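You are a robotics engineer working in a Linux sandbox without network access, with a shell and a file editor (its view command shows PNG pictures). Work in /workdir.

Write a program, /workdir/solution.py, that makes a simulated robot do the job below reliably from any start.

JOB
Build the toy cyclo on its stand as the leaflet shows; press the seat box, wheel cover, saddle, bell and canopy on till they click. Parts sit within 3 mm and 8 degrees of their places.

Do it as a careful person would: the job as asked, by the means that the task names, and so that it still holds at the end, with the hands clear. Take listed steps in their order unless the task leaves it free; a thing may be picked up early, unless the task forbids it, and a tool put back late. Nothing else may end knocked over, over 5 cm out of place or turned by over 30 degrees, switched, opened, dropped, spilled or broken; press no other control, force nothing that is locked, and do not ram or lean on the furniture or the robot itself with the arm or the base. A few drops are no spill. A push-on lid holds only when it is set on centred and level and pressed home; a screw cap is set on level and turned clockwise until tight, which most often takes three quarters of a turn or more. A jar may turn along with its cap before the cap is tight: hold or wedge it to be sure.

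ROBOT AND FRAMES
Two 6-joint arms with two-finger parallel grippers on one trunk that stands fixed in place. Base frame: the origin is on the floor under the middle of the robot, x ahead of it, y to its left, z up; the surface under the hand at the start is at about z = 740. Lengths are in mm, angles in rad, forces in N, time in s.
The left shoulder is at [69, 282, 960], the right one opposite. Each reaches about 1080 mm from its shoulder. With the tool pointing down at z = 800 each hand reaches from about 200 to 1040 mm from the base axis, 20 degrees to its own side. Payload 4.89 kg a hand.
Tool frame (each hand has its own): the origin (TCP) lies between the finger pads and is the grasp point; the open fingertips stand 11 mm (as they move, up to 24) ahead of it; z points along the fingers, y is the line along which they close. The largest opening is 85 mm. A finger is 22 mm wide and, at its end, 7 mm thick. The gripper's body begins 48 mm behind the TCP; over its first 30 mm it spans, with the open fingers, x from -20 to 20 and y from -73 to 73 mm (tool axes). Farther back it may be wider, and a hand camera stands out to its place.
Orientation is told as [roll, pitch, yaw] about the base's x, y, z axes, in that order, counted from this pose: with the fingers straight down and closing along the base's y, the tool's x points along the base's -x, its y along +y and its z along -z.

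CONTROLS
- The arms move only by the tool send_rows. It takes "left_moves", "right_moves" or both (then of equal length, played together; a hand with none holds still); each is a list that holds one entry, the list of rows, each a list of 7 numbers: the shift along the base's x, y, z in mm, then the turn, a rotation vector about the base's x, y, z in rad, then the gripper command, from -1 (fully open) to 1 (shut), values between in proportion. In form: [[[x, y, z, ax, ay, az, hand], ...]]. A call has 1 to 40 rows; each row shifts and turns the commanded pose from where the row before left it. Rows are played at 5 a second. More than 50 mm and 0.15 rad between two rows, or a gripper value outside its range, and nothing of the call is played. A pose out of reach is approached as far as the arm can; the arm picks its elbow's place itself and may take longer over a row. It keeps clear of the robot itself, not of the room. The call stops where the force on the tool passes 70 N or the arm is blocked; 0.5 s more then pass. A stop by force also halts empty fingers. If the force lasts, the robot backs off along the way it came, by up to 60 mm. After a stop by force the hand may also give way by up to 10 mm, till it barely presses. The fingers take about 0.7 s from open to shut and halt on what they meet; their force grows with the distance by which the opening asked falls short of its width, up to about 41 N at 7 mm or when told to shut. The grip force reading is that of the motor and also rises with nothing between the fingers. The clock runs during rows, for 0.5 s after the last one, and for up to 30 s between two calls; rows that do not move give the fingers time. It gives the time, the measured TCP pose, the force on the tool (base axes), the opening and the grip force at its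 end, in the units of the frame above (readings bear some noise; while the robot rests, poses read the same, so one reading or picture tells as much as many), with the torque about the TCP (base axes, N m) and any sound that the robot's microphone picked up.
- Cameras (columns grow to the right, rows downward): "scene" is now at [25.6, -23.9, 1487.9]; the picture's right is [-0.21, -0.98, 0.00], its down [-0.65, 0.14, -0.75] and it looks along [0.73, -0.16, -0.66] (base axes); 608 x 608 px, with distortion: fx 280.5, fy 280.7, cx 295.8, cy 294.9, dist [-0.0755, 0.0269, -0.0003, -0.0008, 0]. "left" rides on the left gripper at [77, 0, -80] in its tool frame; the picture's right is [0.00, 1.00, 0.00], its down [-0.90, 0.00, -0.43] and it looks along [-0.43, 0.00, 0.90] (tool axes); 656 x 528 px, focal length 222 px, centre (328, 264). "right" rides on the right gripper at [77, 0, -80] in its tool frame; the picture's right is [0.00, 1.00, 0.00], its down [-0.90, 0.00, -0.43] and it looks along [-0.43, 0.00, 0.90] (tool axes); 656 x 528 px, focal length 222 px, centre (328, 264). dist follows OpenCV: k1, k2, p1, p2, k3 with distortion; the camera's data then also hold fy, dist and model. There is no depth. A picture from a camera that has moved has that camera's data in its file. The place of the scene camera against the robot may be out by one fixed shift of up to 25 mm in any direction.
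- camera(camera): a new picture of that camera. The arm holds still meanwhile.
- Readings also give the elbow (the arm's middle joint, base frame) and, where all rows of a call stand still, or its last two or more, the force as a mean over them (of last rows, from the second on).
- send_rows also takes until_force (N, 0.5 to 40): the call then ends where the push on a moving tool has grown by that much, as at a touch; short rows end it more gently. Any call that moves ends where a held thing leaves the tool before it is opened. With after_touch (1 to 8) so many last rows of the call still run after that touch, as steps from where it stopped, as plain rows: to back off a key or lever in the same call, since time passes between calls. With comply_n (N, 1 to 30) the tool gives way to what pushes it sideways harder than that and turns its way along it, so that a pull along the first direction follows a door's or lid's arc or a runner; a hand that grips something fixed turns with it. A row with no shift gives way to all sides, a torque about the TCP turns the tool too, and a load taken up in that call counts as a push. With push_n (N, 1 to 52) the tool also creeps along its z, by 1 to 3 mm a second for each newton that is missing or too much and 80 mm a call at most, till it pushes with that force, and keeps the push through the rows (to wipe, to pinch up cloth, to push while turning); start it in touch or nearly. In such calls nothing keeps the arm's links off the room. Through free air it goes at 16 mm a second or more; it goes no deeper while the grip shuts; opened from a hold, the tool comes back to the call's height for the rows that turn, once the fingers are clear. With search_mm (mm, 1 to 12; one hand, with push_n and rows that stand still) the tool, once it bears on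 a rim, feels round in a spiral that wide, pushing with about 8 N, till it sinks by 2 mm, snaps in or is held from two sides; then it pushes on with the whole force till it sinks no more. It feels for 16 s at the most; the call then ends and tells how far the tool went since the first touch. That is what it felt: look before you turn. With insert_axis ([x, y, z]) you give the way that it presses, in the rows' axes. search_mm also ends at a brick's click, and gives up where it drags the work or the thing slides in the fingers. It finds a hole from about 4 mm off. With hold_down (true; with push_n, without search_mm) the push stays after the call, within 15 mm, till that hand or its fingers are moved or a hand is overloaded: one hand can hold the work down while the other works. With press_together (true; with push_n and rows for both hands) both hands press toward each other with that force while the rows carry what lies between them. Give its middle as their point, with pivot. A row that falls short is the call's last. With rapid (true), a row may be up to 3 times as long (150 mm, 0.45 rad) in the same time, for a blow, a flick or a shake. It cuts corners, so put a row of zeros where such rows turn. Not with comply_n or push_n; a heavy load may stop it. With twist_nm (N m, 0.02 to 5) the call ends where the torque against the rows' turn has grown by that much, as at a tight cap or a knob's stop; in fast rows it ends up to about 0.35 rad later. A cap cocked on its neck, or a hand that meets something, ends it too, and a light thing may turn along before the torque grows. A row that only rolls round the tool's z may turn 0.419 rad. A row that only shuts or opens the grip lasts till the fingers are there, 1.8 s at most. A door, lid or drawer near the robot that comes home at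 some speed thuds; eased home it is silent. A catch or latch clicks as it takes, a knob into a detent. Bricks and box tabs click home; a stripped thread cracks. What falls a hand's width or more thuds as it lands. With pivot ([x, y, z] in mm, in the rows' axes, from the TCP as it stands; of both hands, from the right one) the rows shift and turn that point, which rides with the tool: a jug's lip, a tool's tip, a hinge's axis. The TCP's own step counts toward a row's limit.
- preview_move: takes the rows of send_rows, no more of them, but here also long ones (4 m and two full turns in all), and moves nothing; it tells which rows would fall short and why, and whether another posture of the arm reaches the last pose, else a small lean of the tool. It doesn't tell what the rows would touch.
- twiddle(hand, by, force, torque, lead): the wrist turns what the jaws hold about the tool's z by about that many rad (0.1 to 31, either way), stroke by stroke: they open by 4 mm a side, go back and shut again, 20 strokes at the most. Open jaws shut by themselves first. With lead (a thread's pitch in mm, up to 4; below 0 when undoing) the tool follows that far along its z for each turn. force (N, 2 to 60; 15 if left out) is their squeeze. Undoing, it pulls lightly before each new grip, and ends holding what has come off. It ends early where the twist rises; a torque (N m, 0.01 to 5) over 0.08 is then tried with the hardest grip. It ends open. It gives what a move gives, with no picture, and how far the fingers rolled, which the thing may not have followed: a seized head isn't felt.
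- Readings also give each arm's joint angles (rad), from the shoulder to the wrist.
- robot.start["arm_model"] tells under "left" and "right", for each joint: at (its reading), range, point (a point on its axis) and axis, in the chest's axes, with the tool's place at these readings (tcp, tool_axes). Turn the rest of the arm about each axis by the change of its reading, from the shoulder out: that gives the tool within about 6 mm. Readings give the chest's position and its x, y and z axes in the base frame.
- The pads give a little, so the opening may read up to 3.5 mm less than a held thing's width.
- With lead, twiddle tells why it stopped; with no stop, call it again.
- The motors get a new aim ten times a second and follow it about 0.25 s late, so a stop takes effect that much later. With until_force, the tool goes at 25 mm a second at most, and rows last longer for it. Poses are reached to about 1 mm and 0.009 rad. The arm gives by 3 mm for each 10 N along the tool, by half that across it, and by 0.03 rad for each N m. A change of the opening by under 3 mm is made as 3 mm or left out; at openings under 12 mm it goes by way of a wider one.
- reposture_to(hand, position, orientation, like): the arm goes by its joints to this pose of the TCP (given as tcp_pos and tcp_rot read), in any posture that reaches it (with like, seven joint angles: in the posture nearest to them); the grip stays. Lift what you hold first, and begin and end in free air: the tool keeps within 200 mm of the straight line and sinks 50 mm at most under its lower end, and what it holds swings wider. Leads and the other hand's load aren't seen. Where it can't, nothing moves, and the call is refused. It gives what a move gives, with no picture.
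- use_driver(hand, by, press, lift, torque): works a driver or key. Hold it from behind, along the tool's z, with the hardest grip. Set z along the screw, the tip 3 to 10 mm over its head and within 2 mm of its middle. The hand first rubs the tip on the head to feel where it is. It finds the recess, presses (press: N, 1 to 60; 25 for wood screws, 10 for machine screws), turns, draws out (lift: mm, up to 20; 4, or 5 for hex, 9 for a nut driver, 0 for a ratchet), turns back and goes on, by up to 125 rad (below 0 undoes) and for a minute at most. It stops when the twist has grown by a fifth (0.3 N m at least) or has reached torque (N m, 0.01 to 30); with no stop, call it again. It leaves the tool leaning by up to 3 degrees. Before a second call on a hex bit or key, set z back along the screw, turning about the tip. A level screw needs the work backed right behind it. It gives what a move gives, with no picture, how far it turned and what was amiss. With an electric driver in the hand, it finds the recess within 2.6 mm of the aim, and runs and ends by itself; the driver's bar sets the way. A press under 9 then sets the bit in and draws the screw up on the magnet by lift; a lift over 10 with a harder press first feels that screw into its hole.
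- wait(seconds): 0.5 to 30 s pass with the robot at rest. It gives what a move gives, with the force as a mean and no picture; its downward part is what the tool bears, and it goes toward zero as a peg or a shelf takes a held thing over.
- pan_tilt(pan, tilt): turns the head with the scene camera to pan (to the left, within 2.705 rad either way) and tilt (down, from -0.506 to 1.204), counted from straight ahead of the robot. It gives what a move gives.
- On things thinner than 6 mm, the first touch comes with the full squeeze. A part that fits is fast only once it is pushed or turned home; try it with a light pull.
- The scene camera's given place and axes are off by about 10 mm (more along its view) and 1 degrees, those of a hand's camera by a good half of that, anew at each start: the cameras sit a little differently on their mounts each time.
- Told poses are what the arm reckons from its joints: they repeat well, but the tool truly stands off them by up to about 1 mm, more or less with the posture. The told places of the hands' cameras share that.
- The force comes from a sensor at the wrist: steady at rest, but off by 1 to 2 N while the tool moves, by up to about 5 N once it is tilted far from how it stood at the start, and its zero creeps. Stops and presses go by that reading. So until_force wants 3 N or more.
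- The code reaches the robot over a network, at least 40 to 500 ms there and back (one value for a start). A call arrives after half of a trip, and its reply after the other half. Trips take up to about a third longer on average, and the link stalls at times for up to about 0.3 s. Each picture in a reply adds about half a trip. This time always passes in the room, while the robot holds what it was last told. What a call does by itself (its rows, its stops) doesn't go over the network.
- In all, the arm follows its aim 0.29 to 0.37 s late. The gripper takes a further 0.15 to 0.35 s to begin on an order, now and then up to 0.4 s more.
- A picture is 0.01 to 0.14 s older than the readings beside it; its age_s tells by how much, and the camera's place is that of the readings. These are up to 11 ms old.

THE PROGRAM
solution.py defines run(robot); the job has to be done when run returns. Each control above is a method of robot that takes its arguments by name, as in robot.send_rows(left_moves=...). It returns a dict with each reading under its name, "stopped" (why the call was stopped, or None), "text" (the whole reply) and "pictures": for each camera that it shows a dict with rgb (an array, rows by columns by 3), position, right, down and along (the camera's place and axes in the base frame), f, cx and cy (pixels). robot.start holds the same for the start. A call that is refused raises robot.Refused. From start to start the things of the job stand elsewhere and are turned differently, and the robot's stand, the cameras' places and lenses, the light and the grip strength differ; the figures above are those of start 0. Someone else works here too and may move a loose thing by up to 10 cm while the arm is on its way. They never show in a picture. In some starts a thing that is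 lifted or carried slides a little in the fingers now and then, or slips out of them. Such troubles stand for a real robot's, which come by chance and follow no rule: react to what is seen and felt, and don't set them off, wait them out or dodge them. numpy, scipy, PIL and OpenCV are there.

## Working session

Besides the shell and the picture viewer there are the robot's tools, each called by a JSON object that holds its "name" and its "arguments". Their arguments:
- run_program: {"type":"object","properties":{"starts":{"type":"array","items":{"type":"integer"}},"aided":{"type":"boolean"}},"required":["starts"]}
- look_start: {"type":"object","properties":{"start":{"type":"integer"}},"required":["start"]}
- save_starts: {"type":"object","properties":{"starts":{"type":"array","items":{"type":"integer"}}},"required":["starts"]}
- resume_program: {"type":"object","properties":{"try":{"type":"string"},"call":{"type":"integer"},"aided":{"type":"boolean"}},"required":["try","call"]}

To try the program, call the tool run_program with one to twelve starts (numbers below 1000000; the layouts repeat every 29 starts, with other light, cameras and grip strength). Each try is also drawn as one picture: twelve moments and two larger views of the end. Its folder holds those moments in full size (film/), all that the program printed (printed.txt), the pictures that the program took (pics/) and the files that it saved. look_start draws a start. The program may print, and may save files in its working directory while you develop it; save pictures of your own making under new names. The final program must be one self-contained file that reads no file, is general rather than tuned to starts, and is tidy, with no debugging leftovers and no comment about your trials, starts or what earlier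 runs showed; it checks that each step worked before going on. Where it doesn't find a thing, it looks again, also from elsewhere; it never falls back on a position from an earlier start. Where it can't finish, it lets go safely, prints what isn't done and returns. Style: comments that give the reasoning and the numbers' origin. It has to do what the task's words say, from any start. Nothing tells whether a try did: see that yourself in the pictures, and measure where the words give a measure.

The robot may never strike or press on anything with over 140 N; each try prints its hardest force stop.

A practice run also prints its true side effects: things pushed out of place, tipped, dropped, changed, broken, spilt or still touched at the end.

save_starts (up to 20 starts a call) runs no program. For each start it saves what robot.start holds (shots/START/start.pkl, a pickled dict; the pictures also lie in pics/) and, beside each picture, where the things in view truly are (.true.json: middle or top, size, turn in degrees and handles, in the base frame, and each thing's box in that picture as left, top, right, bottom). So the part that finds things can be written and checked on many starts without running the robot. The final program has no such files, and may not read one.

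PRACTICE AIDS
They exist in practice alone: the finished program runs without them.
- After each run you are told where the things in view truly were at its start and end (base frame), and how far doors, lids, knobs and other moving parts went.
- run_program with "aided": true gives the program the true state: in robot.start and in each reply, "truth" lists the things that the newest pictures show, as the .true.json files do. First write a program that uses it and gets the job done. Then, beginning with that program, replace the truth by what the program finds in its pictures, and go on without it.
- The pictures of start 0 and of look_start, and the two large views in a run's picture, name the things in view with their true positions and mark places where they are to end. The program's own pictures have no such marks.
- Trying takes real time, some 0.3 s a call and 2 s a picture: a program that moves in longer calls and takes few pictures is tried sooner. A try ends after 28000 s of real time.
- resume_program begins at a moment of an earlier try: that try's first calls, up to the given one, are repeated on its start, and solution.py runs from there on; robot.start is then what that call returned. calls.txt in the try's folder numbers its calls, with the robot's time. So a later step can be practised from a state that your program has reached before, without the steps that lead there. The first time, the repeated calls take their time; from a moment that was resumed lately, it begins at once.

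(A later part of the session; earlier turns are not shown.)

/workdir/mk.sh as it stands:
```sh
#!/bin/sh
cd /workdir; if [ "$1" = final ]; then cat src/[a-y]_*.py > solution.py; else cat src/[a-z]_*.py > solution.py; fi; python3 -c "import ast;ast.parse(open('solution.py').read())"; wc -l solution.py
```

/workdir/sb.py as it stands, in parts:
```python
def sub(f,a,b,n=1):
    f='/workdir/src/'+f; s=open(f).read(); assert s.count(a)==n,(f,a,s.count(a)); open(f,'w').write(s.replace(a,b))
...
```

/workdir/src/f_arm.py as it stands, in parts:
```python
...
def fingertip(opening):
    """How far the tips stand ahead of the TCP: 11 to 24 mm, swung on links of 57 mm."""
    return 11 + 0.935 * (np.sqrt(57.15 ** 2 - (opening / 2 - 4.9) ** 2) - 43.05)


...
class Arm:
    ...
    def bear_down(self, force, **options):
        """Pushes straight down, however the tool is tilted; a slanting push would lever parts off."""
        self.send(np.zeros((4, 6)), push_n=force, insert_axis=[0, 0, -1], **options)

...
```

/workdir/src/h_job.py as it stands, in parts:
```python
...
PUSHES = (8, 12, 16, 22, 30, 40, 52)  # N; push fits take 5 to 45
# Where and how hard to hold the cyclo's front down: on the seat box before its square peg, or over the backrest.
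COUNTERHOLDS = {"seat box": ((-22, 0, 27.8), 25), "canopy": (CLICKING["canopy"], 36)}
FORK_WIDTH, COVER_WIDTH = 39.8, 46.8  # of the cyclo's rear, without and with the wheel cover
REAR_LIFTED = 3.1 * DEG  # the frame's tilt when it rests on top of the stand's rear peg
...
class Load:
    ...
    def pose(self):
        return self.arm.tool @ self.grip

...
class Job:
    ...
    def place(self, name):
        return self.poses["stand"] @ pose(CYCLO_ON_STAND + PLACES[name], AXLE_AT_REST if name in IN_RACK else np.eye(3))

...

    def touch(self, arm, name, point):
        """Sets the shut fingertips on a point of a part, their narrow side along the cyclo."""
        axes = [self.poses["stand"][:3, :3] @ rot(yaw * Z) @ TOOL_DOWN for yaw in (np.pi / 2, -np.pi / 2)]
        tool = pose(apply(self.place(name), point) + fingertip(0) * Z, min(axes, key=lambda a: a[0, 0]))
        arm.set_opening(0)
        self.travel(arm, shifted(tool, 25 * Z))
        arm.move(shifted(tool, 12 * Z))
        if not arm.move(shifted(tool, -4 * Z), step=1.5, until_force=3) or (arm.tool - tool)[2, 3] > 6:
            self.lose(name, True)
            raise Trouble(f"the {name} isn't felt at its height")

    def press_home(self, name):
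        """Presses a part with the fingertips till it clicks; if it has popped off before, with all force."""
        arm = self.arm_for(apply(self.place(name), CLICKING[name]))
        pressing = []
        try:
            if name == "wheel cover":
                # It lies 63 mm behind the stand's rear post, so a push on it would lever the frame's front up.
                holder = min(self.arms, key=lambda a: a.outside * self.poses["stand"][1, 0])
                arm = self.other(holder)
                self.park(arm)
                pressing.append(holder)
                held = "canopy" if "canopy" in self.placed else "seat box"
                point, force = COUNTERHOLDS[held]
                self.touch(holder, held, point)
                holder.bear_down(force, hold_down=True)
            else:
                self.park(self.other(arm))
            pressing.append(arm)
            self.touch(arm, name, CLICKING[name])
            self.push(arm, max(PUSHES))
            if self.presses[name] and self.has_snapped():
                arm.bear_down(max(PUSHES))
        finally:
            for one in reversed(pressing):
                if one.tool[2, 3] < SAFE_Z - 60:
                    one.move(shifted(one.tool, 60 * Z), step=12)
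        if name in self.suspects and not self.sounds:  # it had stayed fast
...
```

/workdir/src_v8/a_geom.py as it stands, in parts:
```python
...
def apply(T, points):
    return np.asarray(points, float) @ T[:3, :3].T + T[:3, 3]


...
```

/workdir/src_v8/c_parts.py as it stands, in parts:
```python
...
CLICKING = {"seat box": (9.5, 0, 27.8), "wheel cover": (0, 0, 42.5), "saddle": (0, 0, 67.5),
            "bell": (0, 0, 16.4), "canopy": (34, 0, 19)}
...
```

```bash
cd /workdir; cat src/c_parts.py; for r in runs/04[34]_*; do echo -n "$r: "; grep -h "HEARD\|wheel cover:" $r/printed.txt >/dev/null; python3 - $r <<'EOF'
import sys
L=[l.split() for l in open(sys.argv[1]+'/track.txt')]
for a,b,c in zip(L,L[1:],L[2:]):
    if a[2]=='1' and b[3]=='1' and c[1]!=b[1] and float(b[-1])<1: print(a[0],a[1],a[7:10],'->',b[7:13],end=' | ')
print()
EOF
done
```

```text
# ----------------------------------------------------------------------------
# The kit, as measured on the parts. Every part is drawn as it sits on the
# cyclo: x toward the rear, z up, its underside (or its axle) at z = 0.
# ----------------------------------------------------------------------------

TABLE_Z = 740.0
PEG_HEIGHT = 10.0


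def peg(x, y, z, radius=3.0):
    shaft, tip = circle(x, y, radius, 16), circle(x, y, radius - 1.2, 16)
    return [prism(shaft, 2, z, z + 7.9, "wood", 0),
            Solid(np.insert(shaft, 2, z + 7.9, 1), np.insert(tip, 2, z + 9.4, 1), "wood", 0)]


def square_peg(x, z):
    return [box(x - 3.8, x + 3.8, -3.8, 3.8, z, z + PEG_HEIGHT, "wood", 0.8)]


def grooved_bar(x0, x1, y0, y1, groove):
    return [box(x0, groove - 3.7, y0, y1, 0, 15.9, "green"),
            box(groove - 3.7, groove + 3.7, y0, y1, 0, 7.6, "green"),
            box(groove + 3.7, x1, y0, y1, 0, 15.9, "green")]


def wheel(y):
    return [rod(1, 0, 0, 39.9, y - 4.6, y + 4.6, "black", 1.5, 48),
            rod(1, 0, 0, 33.5, y - 4.65, y + 4.65, "spokes", 0, 32),
            rod(1, 0, 0, 6.5, y - 6, y + 6, "red")]


def arch(radius, start, corners):
    """The wheel cover's outline; its centre lies 5 mm below the cover's foot."""
    angle = np.linspace(start, np.pi - start, corners)
    return np.c_[radius * np.cos(angle), radius * np.sin(angle) - 5]


def mirrored(half):
    return half + [(x, -y) for x, y in half[::-1]]


def bell_ring(radius, z):
    return np.insert(circle(0, 0, radius, 24), 2, z, 1)


def leaflet_panel(y0, y1, up0, up1, lift, paint):
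    """A patch of the leaflet, which leans back by 30.4 degrees from its lower edge."""
    lean = pose(axes=rot(-30.4 * DEG * Y))
    corners = box(-3 if lift == 0 else 0, lift, y0, y1, up0, up1, paint).corners
    return Solid(apply(lean, corners[:4]), apply(lean, corners[4:]), paint, 0)


STAND = Shape(
    [box(-49.3, 294.4, -64.3, 64.3, 0, 12, "brown", 1.5), box(-6.6, 6.6, -21.8, 21.8, 12, 43.8, "wood", 0.8),
     box(165.3, 178.7, -8.7, 8.7, 12, 43.8, "wood", 0.8)] + peg(0, 0, 43.8, 4.7) + peg(172, 0, 43.8)
    + [rod(2, x, y, 3.5, 12, 12.8, "steel") for x in (-38, 283) for y in (-52, 52)], step=2.0)
RACK = Shape(
    [box(-20, 20, -115, 145, 0, 3.8, "wood")]
    + [box(x0, x1, y - half, y + half, z0, z1, "wood")
       for y, half in ((-85, 9), (-13, 4), (13, 4), (84, 5), (126, 5))
       for x0, x1, z0, z1 in ((-12, 12, 3.8, 42.6), (-12, -3.7, 42.6, 49.6), (3.7, 12, 42.6, 49.6))], step=2.0)
LEAFLET = Shape([leaflet_panel(-210, 210, 3, 303, 0, "paper"),
                 leaflet_panel(10, 193, 19, 88, 0.2, "brown")], step=5.0)

SHAPES = {
    "stand": STAND, "rack": RACK, "leaflet": LEAFLET,
    "frame": Shape(
        grooved_bar(-75, 38, -26.9, 26.9, 0) + grooved_bar(38, 142, -10.9, 10.9, 105)
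        + [box(142, 152, -19.9, 19.9, 0, 15.9, "green")]
        + grooved_bar(152, 228, 8.1, 19.9, 195) + grooved_bar(152, 228, -19.9, -8.1, 195)
        + square_peg(-57, 15.9) + square_peg(62, 15.9)
        + [s for x, y in ((-20, 0), (24, 14), (24, -14), (93, 0), (117, 0), (175, -14), (215, 14))
           for s in peg(x, y, 15.9)]),
    "single wheel": Shape(wheel(0) + [rod(1, 0, 0, 2.9, -20, 20, "steel")]),
    "pedal crank": Shape(
        [rod(1, 0, 0, 13.9, 12, 18, "orange", 0.5, 32), rod(1, 0, 0, 13.9, -18, -12, "orange", 0.5, 32),
         rod(1, 0, 0, 2.9, -12, 12, "steel"),
         box(8.2, 19.8, 18, 33.8, -2.7, 2.7, "black", 1), box(-19.8, -8.2, -33.8, -18, -2.7, 2.7, "black", 1)]),
    "front wheel pair": Shape(
        wheel(50) + wheel(-50) + [rod(1, 0, 0, 2.9, -28.5, 28.5, "steel"),
                                  rod(1, 0, 0, 5.9, 28.5, 44, "wood"), rod(1, 0, 0, 5.9, -44, -28.5, "wood")]),
    "wheel cover": Shape(
        [prism(arch(47.25, 0.106, 21), 1, 20.7, 23.4, "blue", 0),
         prism(arch(47.25, 0.106, 21), 1, -23.4, -20.7, "blue", 0),
         prism(arch(47.5, 0.59, 17), 1, -20.7, 20.7, "blue", 0),
         box(-30, 30, 7.5, 20.7, 0, 21.4, "blue"), box(-30, 30, -20.7, -7.5, 0, 21.4, "blue")]),
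    "seat box": Shape([box(-33.8, 33.8, -26.8, 26.8, 0, 27.8, "wood")] + square_peg(-8, 27.8)
                      + peg(27, 14, 27.8) + peg(27, -14, 27.8)),
    "footrest": Shape([box(-15.9, 15.9, -26.8, 26.8, 0, 15.9, "grey"),
                       prism([(-15.65, 15.9), (-8.95, 15.9), (-19.1, 39.6), (-23.8, 37.8)], 1, -26.8, 26.8, "grey")]),
    "saddle": Shape([box(-18.9, 18.9, -9.9, 9.9, 0, 13.8, "wood"), rod(2, 0, 0, 5, 13.8, 56.3, "wood", 0),
                     prism(mirrored([(-23.8, 5.2), (8.7, 14.6), (15.4, 13.9), (19.4, 8.8)]),
                           2, 56.3, 67.5, "brown", 1.5)]),
    "seat pad": Shape([box(-24.8, 24.8, -24.8, 24.8, 0, 16.9, "red", 1.5)]),
    "handlebar": Shape([box(-9.9, 9.9, -9.9, 9.9, 0, 79.9, "yellow", 1), rod(1, 0, 72, 4, -24, 24, "steel"),
                        rod(1, 0, 72, 5, 24, 42, "black"), rod(1, 0, 72, 5, -42, -24, "black")] + peg(0, 0, 79.9)),
    "bell": Shape([Solid(bell_ring(*a), bell_ring(*b), "gold", 0) for a, b in
                   itertools.pairwise([(9, 0), (9, 11.5), (8, 14.6), (4.5, 16.4)])], step=1.0),
    "backrest": Shape([box(-6.9, 6.9, -26.9, 26.9, 0, 79.8, "wood"), box(-11.8, -6.9, -22.7, 22.7, 22.3, 65, "red", 1.5)]
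                      + peg(0, 14, 79.8) + peg(0, -14, 79.8)),
    "canopy": Shape(
        [box(-41, 41, -27, 27, 16.3, 19, "cream"), box(-41, 41, 23.9, 26.9, 0, 16.3, "red"),
         box(-41, 41, -26.9, -23.9, 0, 16.3, "red"), box(-41, -38, -23.9, 23.9, 0, 16.3, "red"),
         box(27, 41, -23.9, 23.9, 0, 16.3, "cream")]
        + [box(x - 4, x + 4, -26, 26, 19, 19.1, "red", 0) for x in (-30, -12, 6, 24)]),
}

# Where the turning parts hang in their rack. Their axles come to rest turned by 15 degrees.
AXLE_AT_REST = rot(-15 * DEG * Y)
IN_RACK = {name: pose((0, y, 45.7), AXLE_AT_REST)
           for name, y in (("single wheel", 0), ("pedal crank", -85), ("front wheel pair", 105))}
SHAPES["loaded rack"] = Shape(RACK.solids + [Solid(*np.split(apply(T, s.corners), 2), s.paint, s.bevel)
                                             for name, T in IN_RACK.items() for s in SHAPES[name].solids], step=2.0)

# The turns that leave a part as it looks: so many about z, and any about a round part's axis.
SAME_AFTER = {name: [pose(axes=rot(2 * np.pi * k / count * Z)) for k in range(count)] for name, count in
              (dict.fromkeys(SHAPES, 1) | dict.fromkeys(["wheel cover", "handlebar", *IN_RACK], 2)
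               | {"seat pad": 4, "bell": 12}).items()}
ROUND = {"bell": Z, "single wheel": Y, "front wheel pair": Y}

# The leaflet's steps in order, with each part's place on the cyclo (origin: the frame's
# underside below the front axle). Within a step the leaflet leaves the order free.
PLACES = {
    "frame": (0, 0, 0),
    "front wheel pair": (0, 0, 10.5), "pedal crank": (105, 0, 10.5), "single wheel": (195, 0, 10.5),
    "seat box": (2, 0, 16), "wheel cover": (195, 0, 16),
    "footrest": (-57, 0, 16), "saddle": (105, 0, 16),
    "seat pad": (-6, 0, 44), "handlebar": (62, 0, 16),
    "bell": (62, 0, 96), "backrest": (29, 0, 44),
    "canopy": (-5, 0, 124),
}
SITS_ON = dict.fromkeys(PLACES, "frame") | {
    "frame": "stand", "seat pad": "seat box", "backrest": "seat box", "bell": "handlebar", "canopy": "backrest"}
CYCLO_ON_STAND = np.array([40, 0, 44])
# The parts that click, each with the point of its top that lies over its pegs.
CLICKING = {"seat box": (9.5, 0, 27.8), "wheel cover": (0, 0, 42.5), "saddle": (0, 0, 67.5),
            "bell": (0, 0, 16.4), "canopy": (34, 0, 19)}


def likeness(name, poses, T):
    """The cosines of the angles between T and a part at these poses, after each of SAME_AFTER."""
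    turns = np.array([T[:3, :3].T @ poses[..., :3, :3] @ same[:3, :3] for same in SAME_AFTER[name]])
    return turns @ ROUND[name] @ ROUND[name] if name in ROUND else (np.einsum("...ii", turns) - 1) / 2


def most_alike(name, T, U):
    """Of the poses in which a part looks as at T, the one that is turned most like U."""
    T = T @ SAME_AFTER[name][likeness(name, T, U).argmax()]
    if name in ROUND:
        return pose(T[:3, 3], swing_onto(U[:3, :3] @ ROUND[name], T[:3, :3] @ ROUND[name]) @ U[:3, :3])
    return T


def offset(name, T, U):
    """The distance between a part's middles at two poses, and the angle between them."""
    T, middle = most_alike(name, T, U), SHAPES[name].middle
    return norm(apply(T, middle) - apply(U, middle)), gap(T, U)[1]
runs/043_start103: 166 left ['571.0', '52.4', '855.1'] -> ['571.1', '53.0', '854.4', '-3.0', '5.6', '22.4'] | 
runs/043_start104: 
runs/043_start105: 210 left ['670.6', '2.3', '855.6'] -> ['670.8', '2.9', '854.7', '-4.6', '5.4', '23.3'] | 
runs/043_start106: 163 left ['570.9', '52.5', '854.5'] -> ['571.1', '52.9', '854.1', '-4.8', '6.7', '25.8'] | 
runs/043_start107: 
runs/043_start108: 
runs/043_start109: 203 left ['820.5', '2.8', '854.6'] -> ['821.2', '3.6', '852.3', '-2.1', '3.9', '21.6'] | 
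runs/043_start110: 167 left ['619.4', '101.9', '853.7'] -> ['619.7', '102.3', '853.4', '-4.2', '6.2', '24.1'] | 
runs/043_start111: 197 left ['670.0', '2.2', '855.0'] -> ['670.2', '2.6', '854.5', '-5.0', '4.8', '23.5'] | 
runs/043_start112: 
runs/043_start113: 
runs/043_start114: 182 left ['619.4', '51.6', '854.1'] -> ['619.9', '52.4', '853.4', '-4.4', '4.2', '22.5'] | 
runs/044_start104: 166 left ['570.0', '-48.1', '853.3'] -> ['570.0', '-48.0', '853.2', '-5.2', '5.5', '24.7'] | 
runs/044_start107: 159 left ['670.3', '52.0', '854.4'] -> ['670.4', '52.1', '854.3', '-5.6', '3.8', '25.0'] | 
runs/044_start108: 185 left ['720.0', '3.2', '853.6'] -> ['720.0', '3.4', '851.6', '-5.6', '2.7', '24.5'] | 
runs/044_start110: 161 left ['619.6', '102.1', '853.6'] -> ['620.1', '102.6', '851.5', '-6.7', '5.9', '23.2'] | 
runs/044_start112: 162 left ['719.4', '102.6', '853.4'] -> ['719.8', '103.0', '851.8', '-6.3', '2.7', '24.4'] | 
runs/044_start113: 162 left ['619.6', '102.4', '853.8'] -> ['619.6', '103.1', '851.8', '-5.9', '6.0', '25.5'] | 
runs/044_start115: 184 left ['620.8', '51.7', '854.7'] -> ['621.1', '52.4', '854.0', '-4.0', '4.0', '24.2'] | 193 left ['620.3', '50.9', '854.7'] -> ['620.4', '51.0', '854.5', '-5.4', '3.3', '24.7'] | 
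runs/044_start116: 162 left ['669.6', '3.0', '853.8'] -> ['669.5', '3.5', '852.0', '-5.0', '5.8', '22.9'] | 
```

```bash
cd /workdir; for r in runs/044_*; do echo "$r: "; python3 - $r <<'EOF'
import sys
L=[l.split() for l in open(sys.argv[1]+'/track.txt')]
for a,b,c in zip(L,L[1:],L[2:]):
    if a[2]=='1' and b[3]=='1' and float(b[-1])<1: print('   ',a[0],a[1],a[7:10],'->',b[7:13], c[7:13])
EOF
done | head -60; grep -n "COUNTERHOLDS" src/*.py
```

```text
runs/044_start104: 
    132 right ['569.5', '-79.3', '853.3'] -> ['569.9', '-79.1', '853.1', '-1.8', '-0.6', '7.0'] ['570.0', '-79.0', '853.0', '-2.8', '-1.0', '11.3']
    166 left ['570.0', '-48.1', '853.3'] -> ['570.0', '-48.0', '853.2', '-5.2', '5.5', '24.7'] ['399.8', '-489.7', '1060.3', '0.3', '0.1', '-0.4']
    171 right ['569.8', '-263.0', '867.8'] -> ['571.0', '-262.7', '867.6', '-0.4', '-0.5', '7.6'] ['571.2', '-263.0', '867.5', '-1.4', '0.9', '12.1']
    237 right ['570.0', '-172.9', '893.2'] -> ['570.3', '-173.3', '893.1', '-0.8', '0.5', '7.2'] ['570.5', '-173.1', '893.0', '-1.8', '-0.4', '11.9']
    326 right ['570.1', '-130.6', '921.7'] -> ['569.7', '-130.0', '920.2', '-0.2', '-0.7', '6.6'] ['569.3', '-130.1', '977.0', '0.5', '-0.1', '-1.0']
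runs/044_start107: 
    128 right ['670.2', '21.2', '853.5'] -> ['669.9', '21.3', '852.5', '-0.9', '-0.9', '6.6'] ['669.7', '20.8', '908.9', '0.1', '0.1', '-0.5']
    159 left ['670.3', '52.0', '854.4'] -> ['670.4', '52.1', '854.3', '-5.6', '3.8', '25.0'] ['399.7', '-489.4', '1060.2', '0.5', '0.4', '0.2']
    164 right ['669.8', '-162.9', '868.0'] -> ['669.7', '-162.7', '867.7', '0.9', '0.1', '7.4'] ['670.3', '-162.6', '867.6', '-1.7', '-0.3', '12.0']
    230 right ['670.8', '-73.0', '893.7'] -> ['671.2', '-72.8', '893.4', '-0.3', '-0.1', '8.7'] ['671.3', '-72.5', '893.3', '-0.7', '-0.5', '12.3']
    298 right ['670.6', '-29.2', '921.5'] -> ['670.9', '-29.1', '921.3', '0.3', '0.1', '8.0'] ['670.6', '-28.8', '921.2', '0.9', '-0.4', '11.7']
runs/044_start108: 
    151 right ['720.2', '-28.7', '853.1'] -> ['720.2', '-28.8', '852.8', '-0.2', '0.4', '7.1'] ['720.0', '-29.1', '852.0', '-1.8', '-1.4', '11.4']
    185 left ['720.0', '3.2', '853.6'] -> ['720.0', '3.4', '851.6', '-5.6', '2.7', '24.5'] ['399.4', '-489.5', '1060.7', '1.3', '-0.1', '-0.3']
    190 right ['720.2', '-211.7', '867.3'] -> ['720.6', '-211.6', '867.0', '-0.9', '-0.6', '7.6'] ['720.9', '-211.5', '866.9', '-0.1', '-1.2', '11.3']
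    272 right ['719.4', '-122.4', '893.0'] -> ['719.7', '-122.3', '892.9', '0.7', '-1.0', '9.1'] ['719.9', '-122.5', '892.9', '-0.4', '-0.2', '12.9']
    351 right ['719.9', '-79.6', '921.1'] -> ['720.1', '-79.5', '920.8', '1.0', '0.1', '7.2'] ['720.4', '-79.2', '919.9', '-0.4', '-0.3', '12.4']
runs/044_start110: 
    126 right ['619.7', '70.8', '852.8'] -> ['619.7', '71.1', '852.6', '-1.8', '-0.9', '8.4'] ['619.8', '70.9', '852.3', '-2.0', '0.0', '11.6']
    161 left ['619.6', '102.1', '853.6'] -> ['620.1', '102.6', '851.5', '-6.7', '5.9', '23.2'] ['400.1', '-489.5', '1059.7', '0.6', '0.7', '0.1']
    166 right ['619.2', '-113.1', '867.3'] -> ['619.2', '-113.1', '866.9', '0.0', '-0.7', '8.2'] ['619.3', '-113.1', '866.8', '-0.9', '-1.1', '12.4']
    231 right ['619.4', '-22.5', '892.7'] -> ['619.7', '-22.4', '892.6', '-0.3', '0.2', '6.9'] ['619.8', '-22.5', '892.5', '-1.2', '0.6', '11.4']
    298 right ['620.2', '20.5', '920.6'] -> ['620.5', '20.6', '919.4', '0.1', '-0.3', '6.9'] ['619.1', '20.7', '977.5', '0.5', '0.4', '0.3']
runs/044_start112: 
    128 right ['719.8', '70.8', '852.6'] -> ['719.6', '70.9', '852.3', '1.2', '-0.2', '7.6'] ['719.8', '70.9', '851.3', '-0.2', '-1.3', '11.8']
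    162 left ['719.4', '102.6', '853.4'] -> ['719.8', '103.0', '851.8', '-6.3', '2.7', '24.4'] ['399.3', '-490.0', '1059.8', '-0.7', '-0.6', '0.4']
    167 right ['719.2', '-113.1', '867.1'] -> ['719.2', '-113.1', '866.8', '-0.2', '-0.8', '7.0'] ['719.3', '-113.1', '866.7', '-1.0', '-1.4', '11.4']
    232 right ['719.7', '-22.9', '892.6'] -> ['719.9', '-22.6', '892.3', '-1.4', '-0.1', '9.1'] ['720.0', '-23.0', '892.3', '-1.9', '0.6', '11.3']
    298 right ['719.5', '20.8', '920.4'] -> ['719.7', '21.0', '920.1', '-0.8', '0.5', '7.8'] ['719.8', '21.1', '919.2', '-1.7', '0.3', '10.1']
runs/044_start113: 
    126 right ['620.1', '70.6', '853.2'] -> ['620.2', '70.8', '853.0', '-1.1', '-1.5', '8.4'] ['620.2', '71.0', '852.9', '-2.5', '-1.9', '12.3']
    162 left ['619.6', '102.4', '853.8'] -> ['619.6', '103.1', '851.8', '-5.9', '6.0', '25.5'] ['400.1', '-490.2', '1060.3', '0.9', '-0.1', '0.5']
    167 right ['620.8', '-112.6', '867.6'] -> ['621.0', '-112.6', '867.2', '-1.2', '-1.1', '8.4'] ['620.9', '-112.6', '867.2', '-0.3', '-1.0', '10.9']
    236 right ['620.2', '-22.2', '893.1'] -> ['620.6', '-21.7', '893.1', '-0.8', '-1.0', '8.6'] ['619.9', '-22.1', '892.1', '-1.1', '-2.3', '11.0']
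    301 right ['619.9', '20.3', '921.1'] -> ['620.4', '20.8', '920.9', '-0.9', '-0.8', '7.1'] ['620.6', '20.8', '920.9', '-1.2', '-0.8', '10.2']
runs/044_start115: 
    148 right ['620.3', '20.1', '853.2'] -> ['620.3', '20.2', '853.1', '-1.1', '-0.3', '7.0'] ['620.3', '20.4', '853.0', '-1.9', '-0.8', '10.8']
    184 left ['620.8', '51.7', '854.7'] -> ['621.1', '52.4', '854.0', '-4.0', '4.0', '24.2'] ['399.6', '-489.7', '1060.6', '0.2', '1.2', '0.2']
    193 left ['620.3', '50.9', '854.7'] -> ['620.4', '51.0', '854.5', '-5.4', '3.3', '24.7'] ['400.7', '-491.0', '1058.6', '0.3', '1.1', '0.1']
    198 right ['620.0', '-163.7', '867.5'] -> ['620.4', '-163.7', '867.2', '-0.5', '0.9', '8.0'] ['620.5', '-163.6', '867.2', '-1.2', '0.7', '10.7']
    263 right ['620.3', '-73.6', '893.3'] -> ['620.6', '-73.3', '893.1', '-0.7', '0.2', '7.4'] ['620.9', '-73.8', '891.9', '-2.0', '1.0', '11.3']
    330 right ['620.2', '-30.5', '921.2'] -> ['620.7', '-30.9', '920.9', '0.1', '0.9', '7.0'] ['620.5', '-30.1', '920.0', '-1.0', '0.1', '11.3']
runs/044_start116: 
    129 right ['669.1', '-28.9', '853.1'] -> ['669.5', '-28.8', '852.5', '-0.5', '-0.6', '7.6'] ['669.4', '-29.0', '851.8', '-2.2', '-1.1', '12.8']
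    162 left ['669.6', '3.0', '853.8'] -> ['669.5', '3.5', '852.0', '-5.0', '5.8', '22.9'] ['399.9', '-490.3', '1060.7', '-0.4', '0.3', '0.3']
    167 right ['669.4', '-212.0', '867.5'] -> ['669.9', '-211.9', '867.2', '-0.4', '0.3', '7.7'] ['669.9', '-211.9', '867.1', '0.5', '0.4', '12.2']
    234 right ['669.6', '-122.2', '893.0'] -> ['669.9', '-122.0', '892.9', '-0.8', '0.5', '8.8'] ['669.7', '-122.2', '892.8', '-0.3', '0.8', '10.8']
    301 right ['669.7', '-78.9', '921.2'] -> ['669.9', '-79.1', '919.7', '0.2', '0.8', '6.5'] ['669.1', '-79.4', '976.4', '0.4', '1.0', '-0.1']
src/h_job.py:21:COUNTERHOLDS = {"seat box": ((-22, 0, 27.8), 25), "canopy": (CLICKING["canopy"], 36)}
src/h_job.py:622:                point, force = COUNTERHOLDS[held]
```

```bash
cd /workdir; cp -r src src_v9; cat sb.py; python3 - <<'EOF'
from sb import *
sub('h_job.py', '''# Where and how hard to hold the cyclo's front down: on the seat box before its square peg, or over the backrest.
COUNTERHOLDS = {"seat box": ((-22, 0, 27.8), 25), "canopy": (CLICKING["canopy"], 36)}
''', '''# N that hold the cyclo's front down, 127 or 110 mm before the rear post, against 52 N at 56 mm behind it.
COUNTERHOLDS = {"seat box": 30, "canopy": 36}
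''')
sub('h_job.py', '''                point, force = COUNTERHOLDS[held]
                self.touch(holder, held, point)
                holder.bear_down(force, hold_down=True)
''', '''                self.touch(holder, held)
                holder.bear_down(COUNTERHOLDS[held], hold_down=True)
''')
sub('h_job.py', '''    def touch(self, arm, name, point):
        """Sets the shut fingertips on a point of a part, their narrow side along the cyclo."""''', '''    def touch(self, arm, name):
        """Sets the shut fingertips on a part, over its pegs, their narrow side along the cyclo."""''')
sub('h_job.py', "tool = pose(apply(self.place(name), point) + fingertip(0) * Z", "tool = pose(apply(self.place(name), CLICKING[name]) + fingertip(0) * Z")
sub('h_job.py', "self.touch(arm, name, CLICKING[name])", "self.touch(arm, name)")
sub('h_job.py', "It lies 63 mm behind the stand's rear post, so", "It lies behind the stand's rear post, so")
EOF
grep -n "touch(" src/h_job.py dry.py; ./mk.sh; cat d2.sh; ./d2.sh 0 28 0 0 2>&1 | tail -32
```

```text
def sub(f,a,b,n=1):
    f='/workdir/src/'+f; s=open(f).read(); assert s.count(a)==n,(f,a,s.count(a)); open(f,'w').write(s.replace(a,b))
def cut(f,a,b,new):
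    """replace from the start of a up to the start of b (or the end)"""
    f='/workdir/src/'+f; s=open(f).read(); i=s.index(a); j=s.index(b,i+1) if b else len(s); open(f,'w').write(s[:i]+new+s[j:])
src/h_job.py:599:    def touch(self, arm, name):
src/h_job.py:622:                self.touch(holder, held)
src/h_job.py:627:            self.touch(arm, name)
2262 solution.py
#!/bin/bash
# d2.sh first last p_drop p_move
export OMP_NUM_THREADS=1 OPENBLAS_NUM_THREADS=1; cd /workdir; m=$(( ($1+$2)/2 ))
python3 dry.py $1,$m ${3:-0} ${4:-0} > o1.txt 2>&1 & python3 dry.py $m,$2 ${3:-0} ${4:-0} > o2.txt 2>&1; wait; cat o1.txt o2.txt | cut -c1-420
0 ok 9s drops 0   
1 ok 7s drops 0   
2 ok 10s drops 0   
3 ok 7s drops 0   
4 ok 7s drops 0   
5 ok 7s drops 0   
6 ok 7s drops 0   
7 ok 8s drops 0  {'few inspect'} 
8 ok 9s drops 0   
9 ok 10s drops 0   
10 ok 9s drops 0   
11 ok 10s drops 0  {'reach left single wheel j2'} 
12 ok 8s drops 0   
13 ok 8s drops 0   
14 ok 9s drops 0   
15 ok 8s drops 0   
16 ok 7s drops 0   
17 ok 9s drops 0   
18 ok 7s drops 0   
19 ok 10s drops 0   
20 ok 7s drops 0   
21 ok 8s drops 0   
22 ok 11s drops 0   
23 ok 7s drops 0   
24 ok 13s drops 0   
25 ok 7s drops 0   
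26 ok 7s drops 0   
27 ok 7s drops 0   
```

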